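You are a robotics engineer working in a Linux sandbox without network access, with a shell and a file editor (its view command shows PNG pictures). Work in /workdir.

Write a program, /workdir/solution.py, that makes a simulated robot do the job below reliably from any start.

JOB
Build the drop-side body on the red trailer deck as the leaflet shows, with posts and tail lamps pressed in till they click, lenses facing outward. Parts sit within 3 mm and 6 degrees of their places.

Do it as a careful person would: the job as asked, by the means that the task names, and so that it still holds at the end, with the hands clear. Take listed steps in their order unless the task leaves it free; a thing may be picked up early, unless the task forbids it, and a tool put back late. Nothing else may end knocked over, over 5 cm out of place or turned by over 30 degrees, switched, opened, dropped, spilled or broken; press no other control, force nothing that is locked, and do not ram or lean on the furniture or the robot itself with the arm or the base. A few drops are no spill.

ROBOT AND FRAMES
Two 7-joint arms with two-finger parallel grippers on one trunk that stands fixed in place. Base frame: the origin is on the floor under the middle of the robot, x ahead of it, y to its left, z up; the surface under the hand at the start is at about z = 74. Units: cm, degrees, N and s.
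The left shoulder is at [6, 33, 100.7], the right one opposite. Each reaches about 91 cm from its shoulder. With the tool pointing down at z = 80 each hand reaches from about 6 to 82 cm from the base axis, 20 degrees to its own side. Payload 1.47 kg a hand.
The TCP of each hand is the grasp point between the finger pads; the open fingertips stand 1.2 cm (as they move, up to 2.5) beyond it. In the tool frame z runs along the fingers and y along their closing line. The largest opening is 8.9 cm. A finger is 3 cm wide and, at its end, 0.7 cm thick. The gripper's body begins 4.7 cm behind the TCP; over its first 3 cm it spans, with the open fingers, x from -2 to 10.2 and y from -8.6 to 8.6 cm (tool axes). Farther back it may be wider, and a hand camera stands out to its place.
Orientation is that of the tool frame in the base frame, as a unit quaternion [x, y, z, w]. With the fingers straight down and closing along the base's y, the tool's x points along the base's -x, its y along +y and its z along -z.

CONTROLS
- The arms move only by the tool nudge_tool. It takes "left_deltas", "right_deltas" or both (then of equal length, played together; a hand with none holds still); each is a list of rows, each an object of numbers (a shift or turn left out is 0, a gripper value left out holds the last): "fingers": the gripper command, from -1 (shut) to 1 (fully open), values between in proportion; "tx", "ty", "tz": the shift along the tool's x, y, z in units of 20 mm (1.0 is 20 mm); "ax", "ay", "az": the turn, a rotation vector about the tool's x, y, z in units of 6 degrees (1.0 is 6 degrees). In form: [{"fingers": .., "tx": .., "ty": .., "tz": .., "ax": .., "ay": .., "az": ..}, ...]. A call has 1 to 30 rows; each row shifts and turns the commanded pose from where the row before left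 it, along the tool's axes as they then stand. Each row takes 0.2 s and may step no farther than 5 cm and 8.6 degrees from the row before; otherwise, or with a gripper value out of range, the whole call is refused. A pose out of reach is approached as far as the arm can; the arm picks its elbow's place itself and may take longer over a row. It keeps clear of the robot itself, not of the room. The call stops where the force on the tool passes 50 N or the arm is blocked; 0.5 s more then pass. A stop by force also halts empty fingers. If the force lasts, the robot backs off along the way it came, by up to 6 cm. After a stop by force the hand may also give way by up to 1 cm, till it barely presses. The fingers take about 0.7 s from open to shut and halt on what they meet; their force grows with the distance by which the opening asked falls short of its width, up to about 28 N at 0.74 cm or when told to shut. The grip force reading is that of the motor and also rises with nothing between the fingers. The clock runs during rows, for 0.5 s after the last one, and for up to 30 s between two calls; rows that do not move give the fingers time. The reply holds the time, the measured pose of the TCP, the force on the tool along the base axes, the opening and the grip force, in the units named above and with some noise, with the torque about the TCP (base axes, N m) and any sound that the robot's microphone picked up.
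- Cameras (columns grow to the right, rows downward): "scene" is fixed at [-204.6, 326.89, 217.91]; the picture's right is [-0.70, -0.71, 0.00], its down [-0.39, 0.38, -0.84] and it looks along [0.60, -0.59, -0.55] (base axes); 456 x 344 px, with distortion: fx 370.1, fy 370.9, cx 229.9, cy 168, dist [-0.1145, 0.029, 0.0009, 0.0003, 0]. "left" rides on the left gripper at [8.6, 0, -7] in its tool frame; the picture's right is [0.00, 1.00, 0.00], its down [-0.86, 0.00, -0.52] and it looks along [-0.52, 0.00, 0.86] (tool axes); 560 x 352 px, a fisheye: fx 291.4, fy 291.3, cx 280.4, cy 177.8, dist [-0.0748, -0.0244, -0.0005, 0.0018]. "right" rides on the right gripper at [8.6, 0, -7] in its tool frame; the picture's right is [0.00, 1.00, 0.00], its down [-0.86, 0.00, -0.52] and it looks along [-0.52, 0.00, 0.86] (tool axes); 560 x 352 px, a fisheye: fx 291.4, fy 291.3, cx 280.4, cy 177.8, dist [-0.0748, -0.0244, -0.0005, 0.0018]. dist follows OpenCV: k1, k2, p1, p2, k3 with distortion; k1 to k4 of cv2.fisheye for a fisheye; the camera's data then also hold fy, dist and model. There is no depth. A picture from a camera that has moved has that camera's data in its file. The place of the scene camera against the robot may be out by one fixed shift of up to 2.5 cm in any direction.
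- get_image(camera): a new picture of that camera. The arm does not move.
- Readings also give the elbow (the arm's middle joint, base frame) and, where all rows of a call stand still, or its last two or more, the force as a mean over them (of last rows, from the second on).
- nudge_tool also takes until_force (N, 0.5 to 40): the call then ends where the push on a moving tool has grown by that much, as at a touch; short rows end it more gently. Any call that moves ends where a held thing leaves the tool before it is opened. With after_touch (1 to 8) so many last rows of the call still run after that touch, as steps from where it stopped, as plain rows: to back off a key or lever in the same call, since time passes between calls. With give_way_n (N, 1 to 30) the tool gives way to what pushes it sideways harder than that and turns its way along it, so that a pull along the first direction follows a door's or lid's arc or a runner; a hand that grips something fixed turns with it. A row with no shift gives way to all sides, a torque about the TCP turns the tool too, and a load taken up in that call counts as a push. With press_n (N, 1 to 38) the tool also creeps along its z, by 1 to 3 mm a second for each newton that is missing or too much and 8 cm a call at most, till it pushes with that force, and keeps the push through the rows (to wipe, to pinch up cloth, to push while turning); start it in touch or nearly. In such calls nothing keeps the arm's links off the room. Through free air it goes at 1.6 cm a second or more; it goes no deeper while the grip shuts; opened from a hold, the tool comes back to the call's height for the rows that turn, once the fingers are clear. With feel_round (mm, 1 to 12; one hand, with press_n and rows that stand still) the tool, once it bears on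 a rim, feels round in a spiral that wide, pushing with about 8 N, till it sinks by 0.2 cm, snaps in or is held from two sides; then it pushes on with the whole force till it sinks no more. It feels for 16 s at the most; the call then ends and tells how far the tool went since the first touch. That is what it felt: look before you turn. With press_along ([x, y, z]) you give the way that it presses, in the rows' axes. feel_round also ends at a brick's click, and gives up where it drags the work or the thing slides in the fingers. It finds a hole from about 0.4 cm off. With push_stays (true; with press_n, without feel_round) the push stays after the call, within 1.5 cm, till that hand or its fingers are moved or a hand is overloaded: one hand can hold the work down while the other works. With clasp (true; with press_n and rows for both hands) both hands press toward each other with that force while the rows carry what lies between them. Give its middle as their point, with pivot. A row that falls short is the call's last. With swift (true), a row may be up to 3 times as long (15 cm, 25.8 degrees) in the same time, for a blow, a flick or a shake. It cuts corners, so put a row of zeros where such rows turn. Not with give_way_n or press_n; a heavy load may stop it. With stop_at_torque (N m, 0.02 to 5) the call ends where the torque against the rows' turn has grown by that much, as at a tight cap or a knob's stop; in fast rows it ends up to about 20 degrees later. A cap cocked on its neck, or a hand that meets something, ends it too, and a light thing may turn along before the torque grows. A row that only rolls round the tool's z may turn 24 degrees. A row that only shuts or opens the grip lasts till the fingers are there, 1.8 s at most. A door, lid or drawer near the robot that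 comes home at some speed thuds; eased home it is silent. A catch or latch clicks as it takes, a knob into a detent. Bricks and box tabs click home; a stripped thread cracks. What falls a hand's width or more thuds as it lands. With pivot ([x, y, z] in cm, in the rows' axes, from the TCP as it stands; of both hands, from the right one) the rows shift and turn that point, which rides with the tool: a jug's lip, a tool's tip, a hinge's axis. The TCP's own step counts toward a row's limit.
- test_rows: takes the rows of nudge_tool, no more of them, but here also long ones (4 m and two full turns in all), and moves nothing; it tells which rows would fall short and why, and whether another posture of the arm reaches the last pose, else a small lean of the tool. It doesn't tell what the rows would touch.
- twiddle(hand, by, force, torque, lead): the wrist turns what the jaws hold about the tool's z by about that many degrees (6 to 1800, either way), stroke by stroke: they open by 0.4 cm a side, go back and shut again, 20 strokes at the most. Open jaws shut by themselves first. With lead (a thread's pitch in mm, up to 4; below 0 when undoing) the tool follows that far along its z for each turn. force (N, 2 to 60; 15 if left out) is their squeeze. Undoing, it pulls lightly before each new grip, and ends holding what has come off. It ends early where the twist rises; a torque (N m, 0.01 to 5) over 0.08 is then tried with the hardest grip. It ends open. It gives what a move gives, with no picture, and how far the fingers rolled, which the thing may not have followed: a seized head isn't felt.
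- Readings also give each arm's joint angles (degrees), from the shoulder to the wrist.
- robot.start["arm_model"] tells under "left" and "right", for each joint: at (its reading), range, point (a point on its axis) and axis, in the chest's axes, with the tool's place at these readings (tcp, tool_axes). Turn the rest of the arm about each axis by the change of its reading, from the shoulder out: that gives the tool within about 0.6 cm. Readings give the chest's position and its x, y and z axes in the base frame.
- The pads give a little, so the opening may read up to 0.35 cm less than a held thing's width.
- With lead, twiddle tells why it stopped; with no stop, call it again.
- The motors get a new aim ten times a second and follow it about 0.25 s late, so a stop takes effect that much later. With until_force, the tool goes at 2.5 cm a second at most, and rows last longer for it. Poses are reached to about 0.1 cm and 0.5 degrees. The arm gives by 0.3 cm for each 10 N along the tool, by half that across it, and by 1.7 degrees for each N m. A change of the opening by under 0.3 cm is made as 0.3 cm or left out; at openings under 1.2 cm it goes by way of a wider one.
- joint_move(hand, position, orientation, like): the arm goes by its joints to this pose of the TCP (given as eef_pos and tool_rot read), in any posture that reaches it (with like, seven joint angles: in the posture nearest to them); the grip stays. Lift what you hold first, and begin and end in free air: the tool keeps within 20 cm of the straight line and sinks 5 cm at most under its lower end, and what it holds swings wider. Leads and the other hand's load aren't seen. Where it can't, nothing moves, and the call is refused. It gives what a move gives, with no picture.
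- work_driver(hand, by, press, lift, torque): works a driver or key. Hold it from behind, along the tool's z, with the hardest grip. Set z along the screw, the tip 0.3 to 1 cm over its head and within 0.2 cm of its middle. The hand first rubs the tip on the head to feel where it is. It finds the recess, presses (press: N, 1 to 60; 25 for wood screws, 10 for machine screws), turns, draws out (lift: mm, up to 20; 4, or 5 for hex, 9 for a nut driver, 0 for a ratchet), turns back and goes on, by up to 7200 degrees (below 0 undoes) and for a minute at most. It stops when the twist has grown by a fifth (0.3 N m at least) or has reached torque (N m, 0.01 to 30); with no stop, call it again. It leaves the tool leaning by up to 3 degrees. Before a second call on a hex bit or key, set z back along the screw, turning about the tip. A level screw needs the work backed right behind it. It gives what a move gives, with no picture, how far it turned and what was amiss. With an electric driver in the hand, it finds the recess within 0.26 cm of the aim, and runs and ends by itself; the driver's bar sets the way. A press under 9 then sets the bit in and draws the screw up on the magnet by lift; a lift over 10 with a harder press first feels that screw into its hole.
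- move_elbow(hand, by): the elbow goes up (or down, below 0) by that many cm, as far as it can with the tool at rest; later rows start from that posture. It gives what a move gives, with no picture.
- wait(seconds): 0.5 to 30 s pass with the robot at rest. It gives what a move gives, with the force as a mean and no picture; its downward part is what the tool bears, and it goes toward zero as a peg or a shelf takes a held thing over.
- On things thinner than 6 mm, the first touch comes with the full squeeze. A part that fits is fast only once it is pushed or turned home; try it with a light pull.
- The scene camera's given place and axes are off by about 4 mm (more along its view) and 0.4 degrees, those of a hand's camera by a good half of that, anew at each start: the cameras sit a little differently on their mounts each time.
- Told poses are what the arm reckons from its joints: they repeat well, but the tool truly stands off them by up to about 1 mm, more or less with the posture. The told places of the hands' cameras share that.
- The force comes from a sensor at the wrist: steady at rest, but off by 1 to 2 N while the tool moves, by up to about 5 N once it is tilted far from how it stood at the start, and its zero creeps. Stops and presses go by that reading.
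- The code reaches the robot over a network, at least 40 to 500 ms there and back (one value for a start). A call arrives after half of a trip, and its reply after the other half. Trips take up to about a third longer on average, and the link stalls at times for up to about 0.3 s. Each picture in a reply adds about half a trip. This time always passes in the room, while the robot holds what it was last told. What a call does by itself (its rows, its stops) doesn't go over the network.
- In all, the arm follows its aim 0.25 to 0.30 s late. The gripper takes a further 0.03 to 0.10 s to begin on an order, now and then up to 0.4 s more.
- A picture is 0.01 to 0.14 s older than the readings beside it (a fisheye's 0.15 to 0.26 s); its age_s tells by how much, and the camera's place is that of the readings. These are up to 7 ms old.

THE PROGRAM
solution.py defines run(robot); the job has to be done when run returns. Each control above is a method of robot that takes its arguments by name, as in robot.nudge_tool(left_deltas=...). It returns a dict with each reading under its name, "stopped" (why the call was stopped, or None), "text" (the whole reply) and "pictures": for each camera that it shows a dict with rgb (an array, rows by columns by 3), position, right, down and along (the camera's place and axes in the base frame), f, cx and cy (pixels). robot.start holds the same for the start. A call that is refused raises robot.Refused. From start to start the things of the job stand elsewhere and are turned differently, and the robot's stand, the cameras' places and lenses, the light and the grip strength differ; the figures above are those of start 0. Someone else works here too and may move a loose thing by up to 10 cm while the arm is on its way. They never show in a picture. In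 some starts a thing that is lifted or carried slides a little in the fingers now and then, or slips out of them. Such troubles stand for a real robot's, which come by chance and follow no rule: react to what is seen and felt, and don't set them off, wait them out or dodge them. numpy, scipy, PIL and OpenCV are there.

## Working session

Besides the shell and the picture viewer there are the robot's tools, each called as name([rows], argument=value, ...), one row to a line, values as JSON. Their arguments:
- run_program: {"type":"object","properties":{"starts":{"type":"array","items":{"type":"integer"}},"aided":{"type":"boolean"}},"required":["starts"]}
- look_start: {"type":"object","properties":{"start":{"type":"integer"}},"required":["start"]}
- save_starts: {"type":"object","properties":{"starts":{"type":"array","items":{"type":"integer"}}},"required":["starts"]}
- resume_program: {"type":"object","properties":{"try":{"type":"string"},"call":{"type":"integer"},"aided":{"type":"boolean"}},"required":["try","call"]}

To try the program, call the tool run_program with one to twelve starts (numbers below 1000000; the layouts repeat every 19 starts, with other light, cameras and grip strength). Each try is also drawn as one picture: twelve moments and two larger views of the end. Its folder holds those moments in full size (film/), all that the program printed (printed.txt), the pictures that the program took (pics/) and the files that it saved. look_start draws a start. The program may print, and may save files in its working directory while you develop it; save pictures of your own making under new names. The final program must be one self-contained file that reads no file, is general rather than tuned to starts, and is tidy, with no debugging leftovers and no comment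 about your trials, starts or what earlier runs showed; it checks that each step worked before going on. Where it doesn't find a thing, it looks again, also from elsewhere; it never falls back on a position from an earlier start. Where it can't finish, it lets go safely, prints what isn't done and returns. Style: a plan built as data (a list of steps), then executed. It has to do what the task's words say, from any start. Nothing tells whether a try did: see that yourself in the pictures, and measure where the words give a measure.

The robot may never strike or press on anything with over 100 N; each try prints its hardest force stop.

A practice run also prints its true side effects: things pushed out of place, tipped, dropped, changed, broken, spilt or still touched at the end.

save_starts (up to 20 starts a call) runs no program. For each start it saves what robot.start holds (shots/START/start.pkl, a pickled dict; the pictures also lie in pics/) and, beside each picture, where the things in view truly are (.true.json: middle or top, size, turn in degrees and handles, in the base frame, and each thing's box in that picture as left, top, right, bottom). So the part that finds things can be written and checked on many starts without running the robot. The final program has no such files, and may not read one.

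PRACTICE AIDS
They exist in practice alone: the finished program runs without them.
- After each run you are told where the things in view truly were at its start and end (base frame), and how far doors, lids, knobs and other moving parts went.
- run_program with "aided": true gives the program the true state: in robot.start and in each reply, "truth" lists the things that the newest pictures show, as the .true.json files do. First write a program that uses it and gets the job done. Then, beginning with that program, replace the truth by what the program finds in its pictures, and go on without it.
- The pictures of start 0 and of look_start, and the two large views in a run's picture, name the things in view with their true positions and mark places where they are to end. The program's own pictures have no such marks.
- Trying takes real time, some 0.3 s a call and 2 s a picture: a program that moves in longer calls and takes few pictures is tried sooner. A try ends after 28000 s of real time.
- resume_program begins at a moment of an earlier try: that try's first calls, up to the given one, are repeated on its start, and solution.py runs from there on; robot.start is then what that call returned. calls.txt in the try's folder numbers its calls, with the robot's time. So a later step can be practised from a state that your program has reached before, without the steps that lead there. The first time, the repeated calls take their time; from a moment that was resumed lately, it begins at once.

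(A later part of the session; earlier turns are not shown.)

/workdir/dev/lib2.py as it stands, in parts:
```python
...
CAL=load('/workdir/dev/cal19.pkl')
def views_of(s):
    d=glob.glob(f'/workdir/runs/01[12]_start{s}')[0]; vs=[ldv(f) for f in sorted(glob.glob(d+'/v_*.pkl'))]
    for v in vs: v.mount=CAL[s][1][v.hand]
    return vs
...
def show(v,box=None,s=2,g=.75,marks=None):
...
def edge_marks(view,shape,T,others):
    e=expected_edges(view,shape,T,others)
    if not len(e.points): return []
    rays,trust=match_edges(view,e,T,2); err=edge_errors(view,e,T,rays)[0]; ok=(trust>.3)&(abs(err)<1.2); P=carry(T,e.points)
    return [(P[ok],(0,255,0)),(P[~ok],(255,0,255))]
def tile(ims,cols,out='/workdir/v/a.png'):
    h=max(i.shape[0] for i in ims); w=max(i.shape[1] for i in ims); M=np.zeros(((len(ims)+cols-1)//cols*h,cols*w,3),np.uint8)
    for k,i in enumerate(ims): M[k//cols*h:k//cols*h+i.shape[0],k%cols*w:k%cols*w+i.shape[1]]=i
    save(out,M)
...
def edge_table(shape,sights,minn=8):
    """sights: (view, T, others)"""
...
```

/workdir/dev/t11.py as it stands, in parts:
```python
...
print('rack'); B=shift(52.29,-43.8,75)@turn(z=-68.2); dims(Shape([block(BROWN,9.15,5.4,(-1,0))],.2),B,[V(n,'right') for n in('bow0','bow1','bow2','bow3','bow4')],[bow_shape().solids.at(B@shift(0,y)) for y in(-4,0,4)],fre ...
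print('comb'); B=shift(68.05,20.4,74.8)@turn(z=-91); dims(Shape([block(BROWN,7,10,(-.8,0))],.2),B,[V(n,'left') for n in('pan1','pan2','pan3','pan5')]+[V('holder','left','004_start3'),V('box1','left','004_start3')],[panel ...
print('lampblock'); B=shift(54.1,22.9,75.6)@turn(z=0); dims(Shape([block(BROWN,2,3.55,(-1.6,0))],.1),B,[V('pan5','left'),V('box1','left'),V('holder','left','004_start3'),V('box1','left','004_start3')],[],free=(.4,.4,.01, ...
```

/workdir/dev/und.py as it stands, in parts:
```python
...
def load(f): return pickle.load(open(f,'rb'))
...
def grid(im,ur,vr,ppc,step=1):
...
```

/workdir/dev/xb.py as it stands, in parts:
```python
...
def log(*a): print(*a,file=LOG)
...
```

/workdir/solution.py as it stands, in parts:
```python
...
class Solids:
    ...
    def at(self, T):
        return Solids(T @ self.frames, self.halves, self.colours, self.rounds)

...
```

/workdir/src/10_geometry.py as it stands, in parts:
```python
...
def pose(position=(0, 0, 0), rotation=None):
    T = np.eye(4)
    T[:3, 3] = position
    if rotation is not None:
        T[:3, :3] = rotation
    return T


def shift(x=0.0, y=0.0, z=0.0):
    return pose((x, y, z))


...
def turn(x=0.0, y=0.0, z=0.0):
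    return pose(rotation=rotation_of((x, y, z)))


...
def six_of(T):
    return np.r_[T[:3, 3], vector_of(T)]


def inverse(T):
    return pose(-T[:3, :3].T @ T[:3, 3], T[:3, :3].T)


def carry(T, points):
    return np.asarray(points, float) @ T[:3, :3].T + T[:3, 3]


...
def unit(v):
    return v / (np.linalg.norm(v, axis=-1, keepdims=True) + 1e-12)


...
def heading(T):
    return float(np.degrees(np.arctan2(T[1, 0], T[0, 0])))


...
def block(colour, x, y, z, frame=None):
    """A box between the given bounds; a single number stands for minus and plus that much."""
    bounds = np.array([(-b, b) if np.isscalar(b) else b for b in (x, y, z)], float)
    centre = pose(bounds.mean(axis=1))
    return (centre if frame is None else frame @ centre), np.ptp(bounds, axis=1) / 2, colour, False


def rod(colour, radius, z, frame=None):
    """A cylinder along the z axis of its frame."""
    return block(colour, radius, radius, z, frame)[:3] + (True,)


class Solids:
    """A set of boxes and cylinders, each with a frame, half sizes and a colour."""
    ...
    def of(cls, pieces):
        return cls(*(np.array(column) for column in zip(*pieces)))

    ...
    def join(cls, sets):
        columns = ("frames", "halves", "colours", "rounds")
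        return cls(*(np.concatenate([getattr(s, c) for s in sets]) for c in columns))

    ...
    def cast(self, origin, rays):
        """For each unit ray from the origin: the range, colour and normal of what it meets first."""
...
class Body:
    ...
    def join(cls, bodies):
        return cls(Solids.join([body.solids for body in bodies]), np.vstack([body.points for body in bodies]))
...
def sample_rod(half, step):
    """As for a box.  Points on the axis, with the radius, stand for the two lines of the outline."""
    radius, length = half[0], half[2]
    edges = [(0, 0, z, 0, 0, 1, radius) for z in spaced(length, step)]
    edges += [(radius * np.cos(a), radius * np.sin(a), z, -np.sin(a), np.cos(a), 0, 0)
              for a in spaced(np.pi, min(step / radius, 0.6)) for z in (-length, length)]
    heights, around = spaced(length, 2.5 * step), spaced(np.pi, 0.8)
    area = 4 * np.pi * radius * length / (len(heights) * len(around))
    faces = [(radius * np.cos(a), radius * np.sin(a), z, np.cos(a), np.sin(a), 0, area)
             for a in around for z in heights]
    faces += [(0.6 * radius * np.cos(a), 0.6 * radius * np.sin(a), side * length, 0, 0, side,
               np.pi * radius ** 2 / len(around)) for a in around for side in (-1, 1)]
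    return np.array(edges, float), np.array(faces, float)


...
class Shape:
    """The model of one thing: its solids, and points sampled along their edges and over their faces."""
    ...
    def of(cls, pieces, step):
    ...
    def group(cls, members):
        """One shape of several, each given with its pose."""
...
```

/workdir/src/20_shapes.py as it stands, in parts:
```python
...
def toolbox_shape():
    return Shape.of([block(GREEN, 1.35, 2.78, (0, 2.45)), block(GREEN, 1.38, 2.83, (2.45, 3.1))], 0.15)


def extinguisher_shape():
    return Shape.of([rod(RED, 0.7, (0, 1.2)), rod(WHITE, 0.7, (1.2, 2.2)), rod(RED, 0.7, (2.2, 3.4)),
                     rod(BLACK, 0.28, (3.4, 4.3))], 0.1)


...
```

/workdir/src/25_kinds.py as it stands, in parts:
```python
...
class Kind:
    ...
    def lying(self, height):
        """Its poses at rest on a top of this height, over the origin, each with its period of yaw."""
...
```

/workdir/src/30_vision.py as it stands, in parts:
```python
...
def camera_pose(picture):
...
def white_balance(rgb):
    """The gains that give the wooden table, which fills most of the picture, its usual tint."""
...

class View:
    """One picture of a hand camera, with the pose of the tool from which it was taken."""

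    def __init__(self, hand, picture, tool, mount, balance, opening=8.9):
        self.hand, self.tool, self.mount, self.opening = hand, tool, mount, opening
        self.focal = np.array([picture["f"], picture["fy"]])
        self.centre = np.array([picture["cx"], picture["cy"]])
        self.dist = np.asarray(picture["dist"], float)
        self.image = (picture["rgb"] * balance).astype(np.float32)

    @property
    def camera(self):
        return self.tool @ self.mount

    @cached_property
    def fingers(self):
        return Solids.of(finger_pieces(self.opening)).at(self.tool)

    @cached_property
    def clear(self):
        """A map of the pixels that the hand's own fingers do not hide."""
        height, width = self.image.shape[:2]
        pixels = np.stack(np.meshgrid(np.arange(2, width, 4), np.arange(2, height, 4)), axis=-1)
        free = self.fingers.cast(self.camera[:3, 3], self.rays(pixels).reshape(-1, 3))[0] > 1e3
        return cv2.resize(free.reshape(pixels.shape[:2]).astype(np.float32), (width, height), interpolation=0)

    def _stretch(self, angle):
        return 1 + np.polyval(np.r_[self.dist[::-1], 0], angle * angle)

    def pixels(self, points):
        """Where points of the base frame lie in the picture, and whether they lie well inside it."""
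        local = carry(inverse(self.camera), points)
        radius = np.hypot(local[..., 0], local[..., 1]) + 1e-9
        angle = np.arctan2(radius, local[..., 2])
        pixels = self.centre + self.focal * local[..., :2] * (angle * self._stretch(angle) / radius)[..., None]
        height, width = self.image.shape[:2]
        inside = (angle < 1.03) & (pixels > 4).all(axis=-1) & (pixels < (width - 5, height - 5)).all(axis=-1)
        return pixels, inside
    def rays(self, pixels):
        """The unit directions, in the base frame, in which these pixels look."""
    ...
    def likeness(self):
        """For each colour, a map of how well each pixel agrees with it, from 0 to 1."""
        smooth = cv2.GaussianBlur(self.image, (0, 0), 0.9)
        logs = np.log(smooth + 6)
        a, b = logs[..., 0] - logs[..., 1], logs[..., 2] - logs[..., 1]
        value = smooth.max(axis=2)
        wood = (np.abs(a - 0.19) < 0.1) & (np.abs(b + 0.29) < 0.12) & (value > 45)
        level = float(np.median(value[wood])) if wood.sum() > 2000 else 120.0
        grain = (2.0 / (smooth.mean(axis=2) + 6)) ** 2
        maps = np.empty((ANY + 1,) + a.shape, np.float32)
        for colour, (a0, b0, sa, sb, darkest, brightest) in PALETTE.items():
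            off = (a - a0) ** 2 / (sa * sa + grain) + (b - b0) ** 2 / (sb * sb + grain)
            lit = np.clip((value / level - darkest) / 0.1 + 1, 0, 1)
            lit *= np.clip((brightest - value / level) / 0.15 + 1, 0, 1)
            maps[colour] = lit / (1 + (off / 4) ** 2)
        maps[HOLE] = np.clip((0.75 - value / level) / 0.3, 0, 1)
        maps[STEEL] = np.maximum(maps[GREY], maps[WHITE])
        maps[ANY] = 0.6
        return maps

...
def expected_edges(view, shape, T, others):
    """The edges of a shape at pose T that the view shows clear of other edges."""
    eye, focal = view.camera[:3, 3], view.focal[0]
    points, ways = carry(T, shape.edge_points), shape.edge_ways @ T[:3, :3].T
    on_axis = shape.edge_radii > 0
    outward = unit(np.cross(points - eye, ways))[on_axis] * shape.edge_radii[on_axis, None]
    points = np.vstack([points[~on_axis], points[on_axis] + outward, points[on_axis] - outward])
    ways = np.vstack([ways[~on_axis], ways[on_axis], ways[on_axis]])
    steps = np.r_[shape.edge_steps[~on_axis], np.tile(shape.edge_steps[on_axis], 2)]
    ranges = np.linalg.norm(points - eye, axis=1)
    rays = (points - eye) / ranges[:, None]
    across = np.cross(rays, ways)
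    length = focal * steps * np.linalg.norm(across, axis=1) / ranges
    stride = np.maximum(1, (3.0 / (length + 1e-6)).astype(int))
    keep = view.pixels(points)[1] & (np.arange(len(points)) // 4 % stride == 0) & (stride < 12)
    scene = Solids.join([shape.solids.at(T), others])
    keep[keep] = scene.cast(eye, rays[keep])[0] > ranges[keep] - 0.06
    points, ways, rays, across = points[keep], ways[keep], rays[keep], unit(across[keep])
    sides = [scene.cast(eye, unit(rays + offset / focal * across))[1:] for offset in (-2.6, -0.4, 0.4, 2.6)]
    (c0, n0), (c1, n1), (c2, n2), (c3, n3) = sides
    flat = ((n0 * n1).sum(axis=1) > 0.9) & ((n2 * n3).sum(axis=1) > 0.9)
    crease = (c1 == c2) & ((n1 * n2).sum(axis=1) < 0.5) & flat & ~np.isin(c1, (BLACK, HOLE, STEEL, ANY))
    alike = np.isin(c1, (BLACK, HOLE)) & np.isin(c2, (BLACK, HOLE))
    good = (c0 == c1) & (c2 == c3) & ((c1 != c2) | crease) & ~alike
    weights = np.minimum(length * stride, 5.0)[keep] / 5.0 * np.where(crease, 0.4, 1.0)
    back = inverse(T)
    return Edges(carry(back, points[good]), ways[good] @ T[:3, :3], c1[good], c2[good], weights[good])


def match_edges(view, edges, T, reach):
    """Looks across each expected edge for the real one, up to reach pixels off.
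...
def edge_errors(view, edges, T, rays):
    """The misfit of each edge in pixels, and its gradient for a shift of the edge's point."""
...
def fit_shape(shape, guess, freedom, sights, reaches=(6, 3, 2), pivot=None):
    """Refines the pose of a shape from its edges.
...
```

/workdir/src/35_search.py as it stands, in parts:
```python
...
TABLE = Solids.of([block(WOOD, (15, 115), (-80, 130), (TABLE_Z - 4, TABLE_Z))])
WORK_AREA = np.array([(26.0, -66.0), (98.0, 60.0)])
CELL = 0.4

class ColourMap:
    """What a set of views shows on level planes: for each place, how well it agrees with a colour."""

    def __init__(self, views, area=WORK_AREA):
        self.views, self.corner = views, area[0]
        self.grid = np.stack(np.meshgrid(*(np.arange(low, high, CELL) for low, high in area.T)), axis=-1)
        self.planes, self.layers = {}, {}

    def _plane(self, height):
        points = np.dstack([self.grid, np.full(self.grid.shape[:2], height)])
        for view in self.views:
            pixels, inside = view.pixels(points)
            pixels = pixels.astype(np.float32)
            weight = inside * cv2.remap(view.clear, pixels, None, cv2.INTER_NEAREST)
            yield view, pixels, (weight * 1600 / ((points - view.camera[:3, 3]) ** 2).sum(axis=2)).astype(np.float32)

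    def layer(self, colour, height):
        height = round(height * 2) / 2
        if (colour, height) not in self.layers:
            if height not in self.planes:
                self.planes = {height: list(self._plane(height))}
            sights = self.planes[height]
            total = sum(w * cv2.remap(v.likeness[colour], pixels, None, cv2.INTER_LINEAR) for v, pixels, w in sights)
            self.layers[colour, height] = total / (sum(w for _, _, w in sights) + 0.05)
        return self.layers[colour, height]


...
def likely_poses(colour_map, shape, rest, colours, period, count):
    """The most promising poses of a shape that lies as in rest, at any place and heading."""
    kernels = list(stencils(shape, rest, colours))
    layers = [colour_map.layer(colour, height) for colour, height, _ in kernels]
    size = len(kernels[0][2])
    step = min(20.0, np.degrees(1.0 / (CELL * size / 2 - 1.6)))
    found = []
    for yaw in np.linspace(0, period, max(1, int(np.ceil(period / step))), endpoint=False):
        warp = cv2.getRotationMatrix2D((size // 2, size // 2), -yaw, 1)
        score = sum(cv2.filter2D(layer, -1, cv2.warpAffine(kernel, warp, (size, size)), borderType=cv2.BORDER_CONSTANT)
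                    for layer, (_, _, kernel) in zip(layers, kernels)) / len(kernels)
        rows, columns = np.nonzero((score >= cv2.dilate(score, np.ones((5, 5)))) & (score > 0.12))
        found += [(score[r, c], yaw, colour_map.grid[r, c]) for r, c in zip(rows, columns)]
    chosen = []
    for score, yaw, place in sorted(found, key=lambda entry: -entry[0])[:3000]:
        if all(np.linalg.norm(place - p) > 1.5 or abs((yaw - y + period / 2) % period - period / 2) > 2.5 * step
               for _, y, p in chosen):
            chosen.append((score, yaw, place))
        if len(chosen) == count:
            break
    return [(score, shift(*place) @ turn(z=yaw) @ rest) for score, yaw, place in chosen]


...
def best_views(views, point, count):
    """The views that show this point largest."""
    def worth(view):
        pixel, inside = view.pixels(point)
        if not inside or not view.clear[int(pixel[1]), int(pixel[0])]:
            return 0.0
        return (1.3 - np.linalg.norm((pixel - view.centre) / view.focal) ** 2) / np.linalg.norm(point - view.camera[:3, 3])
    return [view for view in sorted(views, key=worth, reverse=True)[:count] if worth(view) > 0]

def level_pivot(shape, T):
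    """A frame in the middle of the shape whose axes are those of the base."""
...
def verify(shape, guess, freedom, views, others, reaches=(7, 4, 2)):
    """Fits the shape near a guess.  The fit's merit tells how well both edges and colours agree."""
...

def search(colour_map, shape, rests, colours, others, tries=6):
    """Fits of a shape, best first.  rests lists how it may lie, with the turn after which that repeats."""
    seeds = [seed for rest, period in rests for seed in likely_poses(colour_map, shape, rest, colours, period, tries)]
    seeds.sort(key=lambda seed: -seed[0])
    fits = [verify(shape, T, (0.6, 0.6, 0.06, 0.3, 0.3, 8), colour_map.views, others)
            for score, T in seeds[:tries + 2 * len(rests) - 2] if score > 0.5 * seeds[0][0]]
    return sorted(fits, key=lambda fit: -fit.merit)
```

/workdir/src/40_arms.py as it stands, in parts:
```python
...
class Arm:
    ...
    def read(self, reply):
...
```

```bash
cd /workdir && python - <<'E'
p='src/30_vision.py'; s=open(p).read()
a=s.index('    @cached_property\n    def clear(self):'); b=s.index('    def _stretch')
s=s[:a]+'''    @cached_property
    def coarse_rays(self):
        height, width = self.image.shape[:2]
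        return self.rays(np.stack(np.meshgrid(np.arange(2, width, 4), np.arange(2, height, 4)), axis=-1))

    def render(self, solids):
        """Maps of the range and the colour that these solids and the hand's own fingers would show."""
        ranges, colours, _ = Solids.join([solids, self.fingers]).cast(self.camera[:3, 3], self.coarse_rays.reshape(-1, 3))
        return [cv2.resize(values.reshape(self.coarse_rays.shape[:2]).astype(np.float32), self.image.shape[1::-1],
                           interpolation=cv2.INTER_NEAREST) for values in (ranges, colours)]

    def shows(self, point):
        ray = point - self.camera[:3, 3]
        return self.pixels(point)[1] and self.fingers.cast(self.camera[:3, 3], unit(ray)[None])[0][0] > np.linalg.norm(ray)

'''+s[b:]
open(p,'w').write(s)
p='src/35_search.py'; s=open(p).read()
a=s.index('class ColourMap:'); b=s.index('    def layer(self')
s=s[:a]+'''class ColourMap:
    """What a set of views shows on level planes, leaving out known things: how well each place agrees with a colour."""

    def __init__(self, views, known, area):
        self.views, self.known = views, known
        self.grid = np.stack(np.meshgrid(*(np.arange(low, high, CELL) for low, high in area.T)), axis=-1)
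        self.open_pixels = [cv2.erode(((colours == WOOD) | (ranges > 1e3)).astype(np.float32), np.ones((5, 5)))
                            for ranges, colours in (view.render(known) for view in views)]
        self.planes, self.layers = {}, {}

    def _plane(self, height):
        points = np.dstack([self.grid, np.full(self.grid.shape[:2], height)])
        for view, open_pixels in zip(self.views, self.open_pixels):
            pixels, inside = view.pixels(points)
            pixels = pixels.astype(np.float32)
            nearness = (1600 / ((points - view.camera[:3, 3]) ** 2).sum(axis=2)) ** 1.5
            yield view, pixels, (inside * cv2.remap(open_pixels, pixels, None, cv2.INTER_NEAREST) * nearness).astype(np.float32)

'''+s[b:]
s=s.replace('''        score = sum(cv2.filter2D(layer, -1, cv2.warpAffine(kernel, warp, (size, size)), borderType=cv2.BORDER_CONSTANT)
                    for layer, (_, _, kernel) in zip(layers, kernels)) / len(kernels)
        rows, columns = np.nonzero((score >= cv2.dilate(score, np.ones((5, 5)))) & (score > 0.12))''','''        scores = [cv2.filter2D(layer, -1, cv2.warpAffine(kernel, warp, (size, size)), borderType=cv2.BORDER_CONSTANT)
                  for layer, (_, _, kernel) in zip(layers, kernels)]
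        score = np.exp(np.log(np.maximum(scores, 0) + 0.03).mean(axis=0)) - 0.03
        rows, columns = np.nonzero((score >= cv2.dilate(score, np.ones((5, 5)))) & (score > 0.04))''')
s=s.replace('''        pixel, inside = view.pixels(point)
        if not inside or not view.clear[int(pixel[1]), int(pixel[0])]:
            return 0.0
        return (1.3 - np.linalg.norm((pixel - view.centre) / view.focal) ** 2) / np.linalg.norm(point - view.camera[:3, 3])
    return [view for view in sorted(views, key=worth, reverse=True)[:count] if worth(view) > 0]''','''        off_centre = np.linalg.norm((view.pixels(point)[0] - view.centre) / view.focal)
        return (1.3 - off_centre ** 2) / np.linalg.norm(point - view.camera[:3, 3])
    return sorted((view for view in views if view.shows(point)), key=worth, reverse=True)[:count]''')
s=s.replace("def search(colour_map, shape, rests, colours, others, tries=6):","def search(colour_map, shape, rests, colours, tries=6):")
s=s.replace("colour_map.views, others)\n            for score, T in seeds[:tries + 2 * len(rests) - 2] if score > 0.5 * seeds[0][0]]","colour_map.views, colour_map.known)\n            for score, T in seeds[:tries + 2 * len(rests) - 2] if score > 0.4 * seeds[0][0]]")
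s=s.replace("WORK_AREA = np.array([(26.0, -66.0), (98.0, 60.0)])","WORK_AREA = np.array([(26.0, -66.0), (100.0, 60.0)])")
open(p,'w').write(s)
E
cat > dev/u1.py <<'E'
from lib2 import *
def go(s):
    vs=views_of(s); TD=CAL[s][0]; known=[TABLE,DECK.shape.solids.at(TD)]; out=f'{s}\n'
    for k in (COMB,POST_BLOCK,BOW_RACK,POLE_REST,LEAFLET,TOOLBOX,LAMP,LAMP,EXTINGUISHER,LAMP_BLOCK):
        t=time.time(); G=Shape.group([(k.shape,np.eye(4))]+[(c.shape,T) for c,T in k.load])
        cm=ColourMap(vs,Solids.join(known),WORK_AREA if k is not LEAFLET else np.array([(66.,-45),(115,45)]))
        rests=[(shift(z=74),k.rests[0][1])] if not k.holds else k.lying(74)
        fits=search(cm,G,rests,k.colours)
        out+='    %s %.1fs %s\n'%(k.name,time.time()-t,[(round(f.merit,2),*f.T[:2,3].round(1).tolist(),round(heading(f.T)),round(f.T[2,0])) for f in fits[:3]])
        if fits: known.append(G.solids.at(fits[0].T))
    return out
for s in map(int,sys.argv[1:]): print(go(s),end='')
E
cd dev; time python u1.py 3 8 11
```

```text
3
    panel comb 4.2s [(0.52, 68.2, 20.4, -91, 0), (0.23, 68.3, 20.2, -87, 0), (0.16, 68.3, 20.0, -99, 0)]
    post block 1.3s [(0.6, 74.4, -40.0, 61, 0), (0.3, 76.6, -35.9, 61, 0), (0.29, 75.3, -43.3, 151, 0)]
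    bow rack 1.5s [(0.63, 52.3, -43.7, 112, 0), (0.33, 56.0, -42.3, 111, 0), (0.32, 56.0, -42.4, 111, 0)]
    pole rest 1.8s [(0.6, 74.5, -10.5, 86, 0), (0.47, 74.4, -12.6, 86, 0), (0.39, 74.9, -5.1, 86, 0)]
    leaflet 1.2s [(0.13, 81.9, -11.8, -164, 0), (0.13, 81.4, -11.0, -159, 0), (0.1, 80.5, -9.1, -154, 0)]
    toolbox 0.7s [(0.75, 53.9, 32.3, 76, 0), (0.21, 53.9, 32.1, 111, 0), (0.21, 53.8, 32.1, 37, 0)]
    tail lamp 1.6s [(0.32, 56.8, 58.7, 66, -1), (0.29, 56.9, 57.8, -3, -1), (0.29, 58.6, 52.7, -68, -1)]
    tail lamp 1.6s [(0.35, 55.1, 55.1, 161, -1), (0.33, 58.5, 52.8, -53, -1), (0.32, 56.0, 54.9, -23, -1)]
    fire extinguisher 1.1s [(0.15, 67.0, 37.4, 0, 0), (0.07, 59.1, 41.9, 0, 0), (0.04, 65.5, 3.8, 0, 0)]
    lamp block 0.8s [(0.79, 54.4, 23.1, 0, 0), (0.23, 72.7, 55.9, 1, 0), (0.0, 39.6, 10.4, 168, 0)]
8
    panel comb 4.2s [(0.47, 68.9, 29.5, -85, 0), (0.45, 68.9, 29.5, -84, 0), (0.25, 69.2, 26.7, -84, 0)]
    post block 1.5s [(0.5, 69.8, -37.2, 100, 0), (0.23, 70.5, -41.8, 100, 0), (0.22, 72.5, -39.2, 10, 0)]
    bow rack 1.6s [(0.56, 45.0, -38.4, 66, 0), (0.26, 41.3, -36.9, 66, 0), (0.25, 48.7, -40.0, 66, 0)]
    pole rest 1.8s [(0.53, 73.6, -9.2, 86, 0), (0.43, 73.7, -7.6, 86, 0), (0.37, 73.3, -13.4, 86, 0)]
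    leaflet 1.1s [(0.13, 87.0, -17.4, 178, 0), (0.11, 87.3, -12.9, 178, 0), (0.08, 82.0, -9.3, -159, 0)]
    toolbox 0.6s [(0.61, 35.0, 30.2, 85, 0), (0.38, 34.9, 30.2, 66, 0), (0.2, 35.2, 29.6, 129, 0)]
    tail lamp 1.4s [(0.3, 59.1, 58.2, 55, -1), (0.28, 58.3, 57.6, -114, -1), (0.24, 54.8, 56.8, 118, -1)]
    tail lamp 1.5s [(0.31, 57.5, 55.3, -174, -1), (0.28, 56.1, 56.8, 21, -1), (0.26, 54.9, 56.7, -167, -1)]
    fire extinguisher 1.0s [(0.12, 73.6, 12.1, 0, 0), (0.06, 96.0, -20.2, 95, -1), (0.06, 92.6, 35.4, 0, 0)]
    lamp block 0.7s [(0.67, 54.1, 23.1, 0, 0), (0.25, 72.5, 55.5, -1, 0), (0.0, 32.0, -4.8, 12, 0)]
11
    panel comb 2.9s [(0.55, 78.0, 34.7, -110, 0), (0.13, 76.7, 31.9, -117, 0), (0.11, 78.1, 35.8, -101, 0)]
    post block 1.3s [(0.61, 71.2, -39.8, 97, 0), (0.29, 71.8, -44.5, 97, 0), (0.26, 70.7, -35.2, 97, 0)]
    bow rack 1.5s [(0.66, 49.8, -35.7, 83, 0), (0.35, 53.7, -36.2, 83, 0), (0.32, 45.8, -35.2, 83, 0)]
    pole rest 1.9s [(0.44, 75.1, -4.8, 92, 0), (0.36, 75.0, -1.9, 92, 0), (0.2, 79.5, -8.7, 95, 0)]
    leaflet 1.2s [(0.12, 89.0, -16.1, 168, 0), (0.1, 84.2, -11.6, -166, 0), (0.09, 82.7, -9.7, -161, 0)]
    toolbox 0.7s [(0.73, 55.2, 48.7, 127, 0), (0.35, 55.1, 48.6, 149, 0), (0.24, 55.3, 48.5, 81, 0)]
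    tail lamp 1.5s [(0.38, 38.9, 18.5, 116, 1), (0.35, 53.7, 39.5, 146, 1), (0.22, 57.8, 58.9, -145, -1)]
    tail lamp 1.5s [(0.35, 53.7, 39.5, 146, 1), (0.22, 57.8, 58.9, -145, -1), (0.22, 58.6, 59.1, -114, -1)]
    fire extinguisher 1.0s [(0.15, 33.7, 22.5, 0, 0), (0.11, 80.9, 0.9, 0, 0), (0.08, 78.7, 1.1, -180, -1)]
    lamp block 0.8s [(0.74, 54.2, 28.0, 0, 0), (0.21, 87.2, -22.2, 75, 0), (0.2, 86.5, -15.0, 80, 0)]
real	0m45.930s
user	1m4.871s
sys	0m1.523s
```

```bash
cd /workdir/dev && cat >> lib2.py <<'E'
def campose(pic): return camera_pose(pic)
def toolpose(st,h): return pose(st[h+'_eef_pos'],Rotation.from_quat(st[h+'_tool_rot']).as_matrix())
def V(n,h,run='005_start3'):
    st=load('/workdir/shots/3/start.pkl'); M=inverse(toolpose(st,h))@campose(st['pictures'][h]); pic=load(f'/workdir/runs/{run}/snap_{n}.pkl')['pic']
    v=View(h,pic,campose(pic)@inverse(M),load('/workdir/dev/cal3.pkl')[0][h],white_balance(st['pictures'][h]['rgb'])); v.name=n; return v
def oth(v,extra=[]): return Solids.join([TABLE,v.fingers]+extra)
E
cat > u2.py <<'E'
from lib2 import *
ims=[]
vs=[V('lampA0','left','004_start3'),V('lampA4','left','004_start3'),V('lamp0','left'),V('lamp1','left')]
S=LAMP.shape; T=shift(58.9,42.2)@turn(z=-20)@LAMP.lying(74)[0][0]
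f=max((verify(S,T@pose(S.centre)@turn(x=a)@pose(-S.centre),(.5,.5,.02,.2,.2,8),vs,TABLE) for a in range(0,360,30)),key=lambda f:f.merit); print(f.merit,f.support,six_of(f.T)); T=f.T
edge_table(S,[(v,T,oth(v)) for v in vs],5)
for v in vs: ims.append(show(v,(carry(T,S.centre),80,80),4.5,marks=edge_marks(v,S,T,oth(v))))
vs=[V('ext0','left','004_start3'),V('lampA0','left','004_start3'),V('lampA1','left','004_start3')]+best_views(views_of(3),np.array([67,37.4,76]),1)
S=EXTINGUISHER.shape; f=verify(S,shift(67.1,37.3,74),(.5,.5,.02,.2,.2,1),vs,TABLE); print(f.merit,f.support,six_of(f.T)); T=f.T
for v in vs: ims.append(show(v,(carry(T,S.centre),80,80),4.5,marks=edge_marks(v,S,T,oth(v))))
vs=[V('box0','left','004_start3'),V('box1','left','004_start3'),V('box1','left'),V('pan5','left')]
S=TOOLBOX.shape; f=verify(S,shift(53.8,32.2,74)@turn(z=-103),(.5,.5,.02,.2,.2,3),vs,TABLE); print(f.merit,f.support,six_of(f.T)); T=f.T
edge_table(S,[(v,T,oth(v)) for v in vs],5)
for v in vs: ims.append(show(v,(carry(T,S.centre),144,144),2.5,marks=edge_marks(v,S,T,oth(v))))
tile(ims,4)
E
python u2.py
```

```text
0.03208858958205049 0.1204267324273594 [  58.54   41.86   74.55 -104.59  -37.27 -104.6 ]
x [-1.7  1.8] 5 -> [-1.74  1.68]
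y [-0.55  0.  ] 18 -> [-0.61  0.03]
y [-0.55  1.8 ] 11 -> [-0.5   1.78]
y [0.55 0.13] 16 -> [0.61 0.12]
y [0.55 1.67] 12 -> [0.61 1.72]
y [0.75 0.13] 16 -> [0.78 0.12]
y [0.75 1.67] 12 -> [0.75 1.69]
z [-0.22 -0.45] 9 -> [-0.33 -0.44]
z [0.22 0.45] 5 -> [0.26 0.47]
z [ 0.55 -1.56] 7 -> [ 0.56 -1.5 ]
z [ 0.75 -0.58] 5 -> [ 0.74 -0.66]
z [0.75 0.49] 11 -> [0.81 0.32]
0.156341572926181 0.37852918791607404 [67.17 37.22 74.   -0.01  0.01  0.  ]
0.32852274947906257 0.35840356097789083 [  53.71   32.1    73.99   -0.      0.01 -103.29]
x [-2.83  3.1 ] 46 -> [-2.81  2.99]
x [-2.78  0.  ] 36 -> [-2.73 -0.09]
x [2.78 0.  ] 18 -> [2.76 0.02]
x [2.83 3.1 ] 64 -> [2.8  3.02]
y [-1.38  3.1 ] 110 -> [-1.36  3.07]
y [-1.35  0.  ] 108 -> [-1.28 -0.24]
y [1.38 3.1 ] 134 -> [1.49 2.88]
z [-1.38  2.83] 8 -> [-1.47  2.85]
z [-1.35 -2.78] 22 -> [-1.52 -2.74]
z [-1.35  2.78] 26 -> [-1.53  2.8 ]
z [ 1.35 -2.78] 5 -> [ 1.34 -2.78]
z [1.35 2.78] 10 -> [1.28 2.7 ]
```

View /workdir/v/a.png

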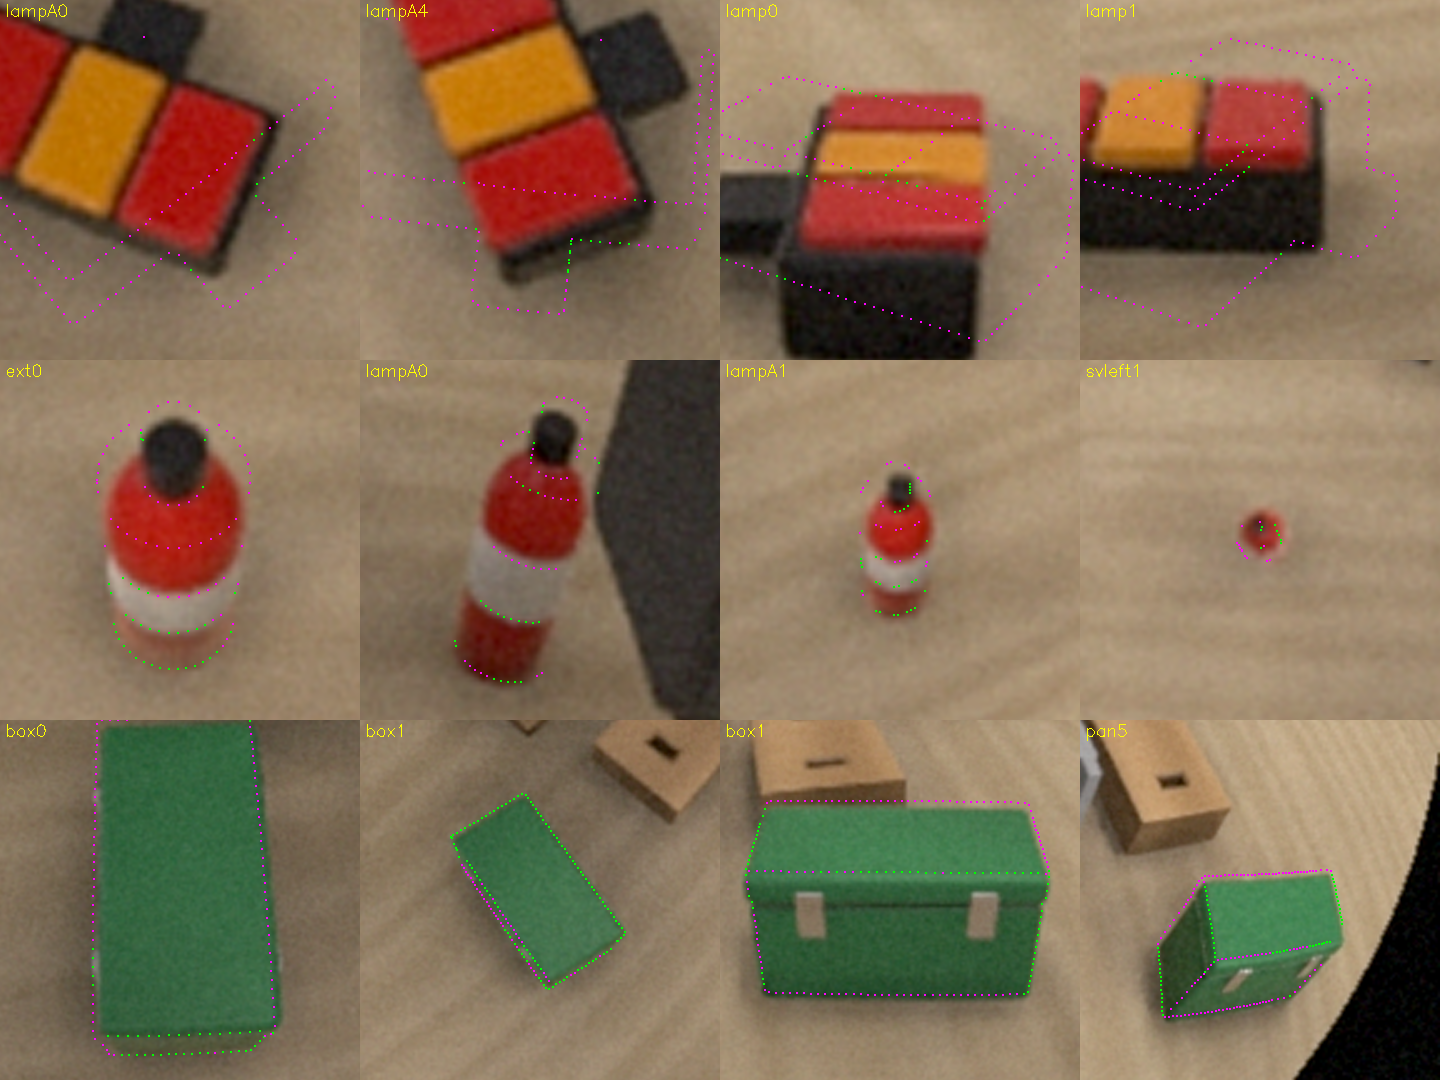

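```bash
cd /workdir && python - <<'E'
p='src/10_geometry.py'; s=open(p).read()
s=s.replace('''"""As for a box.  Points on the axis, with the radius, stand for the two lines of the outline."""''','''"""As for a box, with -1 for the rims.  Points on the axis, with the radius, stand for the outline."""''')
s=s.replace("-np.sin(a), np.cos(a), 0, 0)\n","-np.sin(a), np.cos(a), 0, -1)\n")
open(p,'w').write(s)
p='src/30_vision.py'; s=open(p).read()
a=s.index('    on_axis = shape.edge_radii > 0'); b=s.index('    ranges = np.linalg.norm(points - eye, axis=1)\n    rays = (points - eye) / ranges')
s=s[:a]+'''    on_axis = shape.edge_radii > 0
    middles, axes, radii = points[on_axis], ways[on_axis], shape.edge_radii[on_axis, None]
    aside = np.cross(middles - eye, axes)
    sine = np.minimum(radii / np.linalg.norm(aside, axis=1, keepdims=True), 1)
    middles, aside = middles + radii * sine * np.cross(unit(aside), axes), unit(aside) * radii * np.sqrt(1 - sine ** 2)
    order = np.r_[np.nonzero(~on_axis)[0], np.tile(np.nonzero(on_axis)[0], 2)]
    points, ways = np.vstack([points[~on_axis], middles + aside, middles - aside]), ways[order]
    steps, sharp = shape.edge_steps[order], shape.edge_radii[order] == 0
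'''+s[b:]
s=s.replace("crease = (c1 == c2) & ((n1","crease = sharp[keep] & (c1 == c2) & ((n1")
s=s.replace("> ranges[keep] - 0.06","> ranges[keep] - 0.08")
open(p,'w').write(s)
p='src/20_shapes.py'; s=open(p).read()
s=s.replace('''[rod(RED, 0.7, (0, 1.2)), rod(WHITE, 0.7, (1.2, 2.2)), rod(RED, 0.7, (2.2, 3.4)),
                     rod(BLACK, 0.28, (3.4, 4.3))], 0.1)''','''[rod(RED, 0.69, (0, 1.2)), rod(WHITE, 0.69, (1.2, 2.3)), rod(RED, 0.69, (2.3, 3.05)),
                     rod(RED, 0.58, (3.05, 3.3)), rod(RED, 0.4, (3.3, 3.5)), rod(BLACK, 0.28, (3.5, 4.15))], 0.1)''')
s=s.replace('''    return Shape.of([block(GREEN, 1.35, 2.78, (0, 2.45)), block(GREEN, 1.38, 2.83, (2.45, 3.1))], 0.15)''','''    latches = [block(ANY, 1.42, 0.27, (1.6, 2.7), shift(0, y)) for y in (-1.6, 1.6)]
    return Shape.of([block(GREEN, 1.35, 2.76, (0, 2.45)), block(GREEN, 1.38, 2.8, (2.45, 3.05))] + latches, 0.15)''')
open(p,'w').write(s)
E
cd dev; cat > u2.py <<'E'
from lib2 import *
ims=[]
vs=[V('lampA0','left','004_start3'),V('lampA4','left','004_start3'),V('lamp0','left'),V('lamp1','left')]
S=LAMP.shape
for v in vs:
    f=search(ColourMap([v],TABLE,np.array([(52.,35),(66,50)])),S,LAMP.lying(74)[:1],(RED,AMBER))[0]; print(f.merit,f.support,f.T[:3,3]); T=f.T
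    v.T=T; ims.append(show(v,(carry(T,S.centre),120,120),3,marks=edge_marks(v,S,T,oth(v))))
edge_table(S,[(v,v.T,oth(v)) for v in vs],5)
vs=[V('ext0','left','004_start3'),V('lampA0','left','004_start3'),V('lampA1','left','004_start3')]+best_views(views_of(3),np.array([67,37.4,76]),1)
S=EXTINGUISHER.shape
for v in vs:
    f=verify(S,shift(67.1,37.3,74),(.5,.5,.02,.2,.2,1),[v],TABLE); print(f.merit,f.support,six_of(f.T)); T=f.T
    ims.append(show(v,(carry(T,S.centre),80,80),4.5,marks=edge_marks(v,S,T,oth(v))))
vs=views_of(3); cm=ColourMap(vs,Solids.join([TABLE,DECK.shape.solids.at(CAL[3][0])]),WORK_AREA)
print([(round(s,2),T[:2,3]) for s,T in likely_poses(cm,LAMP.shape,LAMP.lying(74)[0][0],(RED,AMBER),360,8)])
f=search(cm,LAMP.shape,LAMP.lying(74)[:1],(RED,AMBER)); print([(round(x.merit,2),round(x.support,2),x.T[:2,3]) for x in f]); T=f[0].T; S=LAMP.shape
for v in best_views(vs,T[:3,3],4): ims.append(show(v,(carry(T,S.centre),60,60),6,marks=edge_marks(v,S,T,oth(v))))
tile(ims,4)
E
python u2.py
```

```text
0.08983215429794222 0.2880483128001496 [59.63 42.82 74.55]
0.360280060071644 0.6266476705031445 [60.07 42.51 74.56]
0.27195339716330413 0.40712857424306803 [58.36 43.4  74.55]
0.4801703855651217 0.6730340021920427 [58.52 43.42 74.55]
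x [-1.7  0. ] 5 -> [-1.71  0.02]
x [-1.7  1.8] 10 -> [-1.7   1.79]
x [1.7 0. ] 9 -> [ 1.69 -0.  ]
y [ 0.22 -0.9 ] 10 -> [ 0.18 -0.91]
y [0.55 0.13] 30 -> [0.55 0.13]
y [0.55 1.67] 24 -> [0.56 1.65]
y [0.75 0.13] 40 -> [0.73 0.14]
y [0.75 1.67] 54 -> [0.75 1.67]
z [-0.55 -1.7 ] 27 -> [-0.65 -1.67]
z [-0.22 -0.45] 9 -> [-0.2  -0.49]
z [0.22 0.45] 11 -> [0.19 0.45]
z [ 0.55 -1.7 ] 6 -> [ 0.47 -1.72]
z [ 0.55 -1.56] 39 -> [ 0.64 -1.58]
z [ 0.55 -0.58] 5 -> [ 0.59 -0.56]
z [ 0.55 -0.49] 14 -> [ 0.56 -0.47]
z [0.55 1.56] 6 -> [0.55 1.53]
z [0.55 1.7 ] 7 -> [0.55 1.7 ]
z [ 0.75 -1.56] 30 -> [ 0.75 -1.57]
z [ 0.75 -0.58] 30 -> [ 0.79 -0.59]
z [0.75 0.49] 30 -> [0.75 0.49]
z [0.75 1.56] 21 -> [0.75 1.53]
0.17772926162159083 0.5090727720849707 [67.17 37.22 74.    0.    0.01  0.  ]
0.25573491653698593 0.5803015272784723 [67.15 37.28 74.   -0.    0.    0.  ]
0.2244086637210007 0.6759267941670543 [67.07 37.16 74.    0.    0.    0.  ]
0.17589696910271535 0.5528197195425142 [66.81 37.3  74.   -0.    0.    0.  ]
[(np.float32(0.48), array([65.2 ,  2.19])), (np.float32(0.46), array([66.76,  3.08])), (np.float32(0.35), array([60.43, 42.65])), (np.float32(0.34), array([58.4 , 43.41])), (np.float32(0.31), array([65.96,  1.95])), (np.float32(0.25), array([65.96,  4.05])), (np.float32(0.22), array([67.23,  2.25])), (np.float32(0.21), array([66.  ,  3.01]))]
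[(0.27, 0.69, array([60.24, 42.75])), (0.27, 0.63, array([66.95,  3.33])), (0.24, 0.58, array([65.57,  2.18])), (0.2, 0.57, array([58.53, 43.38])), (0.07, 0.23, array([66.21,  1.97])), (0.06, 0.22, array([66.18,  3.75]))]
```

View /workdir/v/a.png

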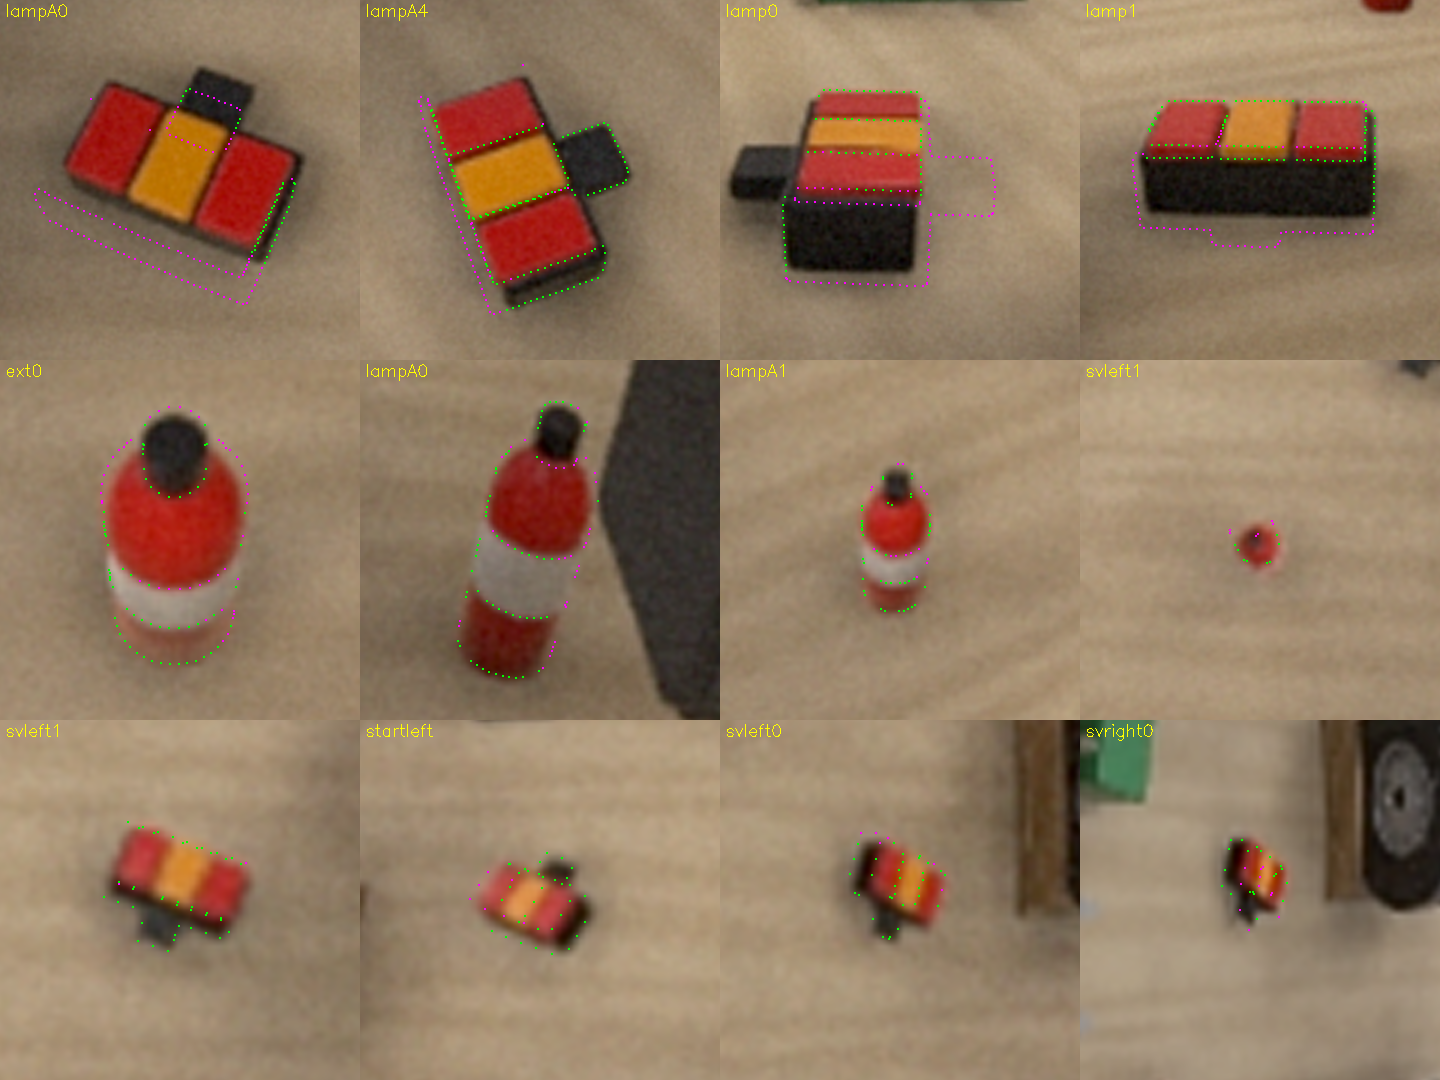

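```bash
cd /workdir && python - <<'E'
p='src/30_vision.py'; s=open(p).read()
s=s.replace("            off = (a - a0) ** 2 / (sa * sa + grain) + (b - b0) ** 2 / (sb * sb + grain)\n","            off = tint_error(a, a0) ** 2 / (sa * sa + grain) + tint_error(b, b0) ** 2 / (sb * sb + grain)\n")
s=s.replace("class View:\n",'''def tint_error(seen, expected):
    """How far a tint is off; being still more vivid than a vivid colour hardly counts."""
    error = seen - expected
    return np.where(error * expected > 0, 0.3 * error, error) if abs(expected) > 0.55 else error


class View:
''')
open(p,'w').write(s)
E
cd dev; cat >> lib2.py <<'E'
def smooth_support(shape,T,v,o):
    e=expected_edges(v,shape,T,o)
    if not len(e.points): return 0,0
    r,tr=match_edges(v,e,T,3); err=edge_errors(v,e,T,r)[0]
    return float(e.weights@(np.minimum(1.5*tr,1)/(1+(err/.8)**2))),float(e.weights.sum())
def tune(make,par,groups,free,steps=(.08,.04,.02),fixed=()):
    """groups: [ [T, views, extra] ]; coordinate descent over the sizes"""
    def cost(par,keep=False):
        S,off=make(**par); a=b=0
        for g in groups:
            sights=[(v,oth(v,g[2])) for v in g[1]]; T0=g[0]@off
            T=fit_shape(S,T0,free,sights,(3,2),level_pivot(S,T0)).T
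            if keep: g.append(T) if len(g)==3 else g.__setitem__(3,T)
            for v,o in sights: x,y=smooth_support(S,T,v,o); a+=x; b+=y
        return a/b
    best=cost(par); print('start %.3f'%best)
    for st in steps:
        for k in par:
            if k in fixed: continue
            for d in(st,-st):
                moved_=False
                while True:
                    q=dict(par); q[k]=round(par[k]+d,3); c=cost(q)
                    if c>best+.001: best,par,moved_=c,q,True
                    else: break
                if moved_: break
        print('%.3f'%best,par)
    cost(par,True); return make(**par)[0]
E
cat > u3.py <<'E'
from lib2 import *
def lamp(t=.5,w=1.7,h=1.6,ld=.2,lw=.49,lp=1.07,lm=.1,pt=.22,pw=.45,pl=.9):
    L=[block(c,(t,t+ld),lw,(lm,h-lm),shift(0,y)) for c,y in((RED,-lp),(AMBER,0),(RED,lp))]
    return Shape.of(L+[block(BLACK,t,w,(0,h)),block(BLACK,pt,pw,(-pl,0))],.1),shift(t)
vs=[V('lampA0','left','004_start3'),V('lampA4','left','004_start3'),V('lamp0','left'),V('lamp1','left')]
T=shift(60.2,42.7,74)@turn(z=-20)@turn(y=-90); S,off=lamp()
T=fit_shape(S,T@off,(.5,.5,.01,.1,.1,5),[(v,oth(v)) for v in vs],(12,8,4,2),level_pivot(S,T)).T@inverse(off); print(T[:3,3])
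import inspect
def dflt(f): return {k:p.default for k,p in inspect.signature(f).parameters.items()}
G=[[T,[v],[]] for v in vs]
S=tune(lamp,dflt(lamp),G,(.1,.1,.01,.1,.1,2))
ims=[show(g[1][0],(carry(g[3],S.centre),120,120),3,marks=edge_marks(g[1][0],S,g[3],oth(g[1][0]))) for g in G]; print([g[3][:3,3] for g in G])
def ext(r=.68,a=1.2,b=2.25,c=2.9,r2=.55,d=3.2,r3=.38,e=3.4,r4=.28,f=4.1):
    return Shape.of([rod(RED,r,(0,a)),rod(STEEL,r,(a,b)),rod(RED,r,(b,c)),rod(RED,r2,(c,d)),rod(RED,r3,(d,e)),rod(BLACK,r4,(e,f))],.1),np.eye(4)
G=[[shift(67.15,37.25,74),[v],[]] for v in (V('ext0','left','004_start3'),V('lampA0','left','004_start3'),V('lampA1','left','004_start3'))]
S=tune(ext,dflt(ext),G,(.2,.2,.01,.1,.1,.1))
ims+=[show(g[1][0],(carry(g[3],S.centre),80,80),4.5,marks=edge_marks(g[1][0],S,g[3],oth(g[1][0]))) for g in G]
def box(x=1.35,y=2.76,X=1.38,Y=2.8,a=2.45,h=3.05):
    return Shape.of([block(GREEN,x,y,(0,a)),block(GREEN,X,Y,(a,h))]+[block(ANY,X+.04,.27,(1.6,2.7),shift(0,q)) for q in(-1.6,1.6)],.15),np.eye(4)
G=[[shift(53.8,32.2,74)@turn(z=-103),[v],[]] for v in (V('box0','left','004_start3'),V('box1','left','004_start3'),V('box1','left'),V('pan5','left'))]
S=tune(box,dflt(box),G,(.2,.2,.01,.1,.1,2))
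ims+=[show(g[1][0],(carry(g[3],S.centre),144,144),2.5,marks=edge_marks(g[1][0],S,g[3],oth(g[1][0]))) for g in G]
tile(ims,4)
E
time python u3.py
```

```text
[60.04 42.6  74.01]
start 0.422
0.530 {'t': 0.5, 'w': 1.7, 'h': 1.68, 'ld': 0.2, 'lw': 0.49, 'lp': 1.07, 'lm': 0.02, 'pt': 0.22, 'pw': 0.37, 'pl': 0.9}
0.554 {'t': 0.5, 'w': 1.7, 'h': 1.68, 'ld': 0.2, 'lw': 0.53, 'lp': 1.07, 'lm': 0.02, 'pt': 0.18, 'pw': 0.37, 'pl': 0.9}
0.627 {'t': 0.5, 'w': 1.64, 'h': 1.64, 'ld': 0.18, 'lw': 0.53, 'lp': 1.05, 'lm': 0.0, 'pt': 0.2, 'pw': 0.39, 'pl': 0.94}
[array([60.01, 42.55, 74.51]), array([60.09, 42.58, 74.51]), array([59.98, 42.48, 74.51]), array([60.26, 42.59, 74.51])]
start 0.480
0.593 {'r': 0.6, 'a': 1.12, 'b': 2.25, 'c': 3.06, 'r2': 0.55, 'd': 3.2, 'r3': 0.38, 'e': 3.64, 'r4': 0.28, 'f': 4.1}
0.593 {'r': 0.6, 'a': 1.12, 'b': 2.25, 'c': 3.06, 'r2': 0.55, 'd': 3.2, 'r3': 0.38, 'e': 3.64, 'r4': 0.28, 'f': 4.1}
0.627 {'r': 0.62, 'a': 1.14, 'b': 2.27, 'c': 3.06, 'r2': 0.55, 'd': 3.2, 'r3': 0.38, 'e': 3.66, 'r4': 0.28, 'f': 4.1}
start 0.610
0.612 {'x': 1.35, 'y': 2.76, 'X': 1.38, 'Y': 2.8, 'a': 2.53, 'h': 3.05}
0.625 {'x': 1.31, 'y': 2.76, 'X': 1.42, 'Y': 2.8, 'a': 2.49, 'h': 3.05}
0.638 {'x': 1.31, 'y': 2.76, 'X': 1.4, 'Y': 2.78, 'a': 2.51, 'h': 3.05}
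real	0m9.066s
user	0m9.193s
sys	0m0.088s
```

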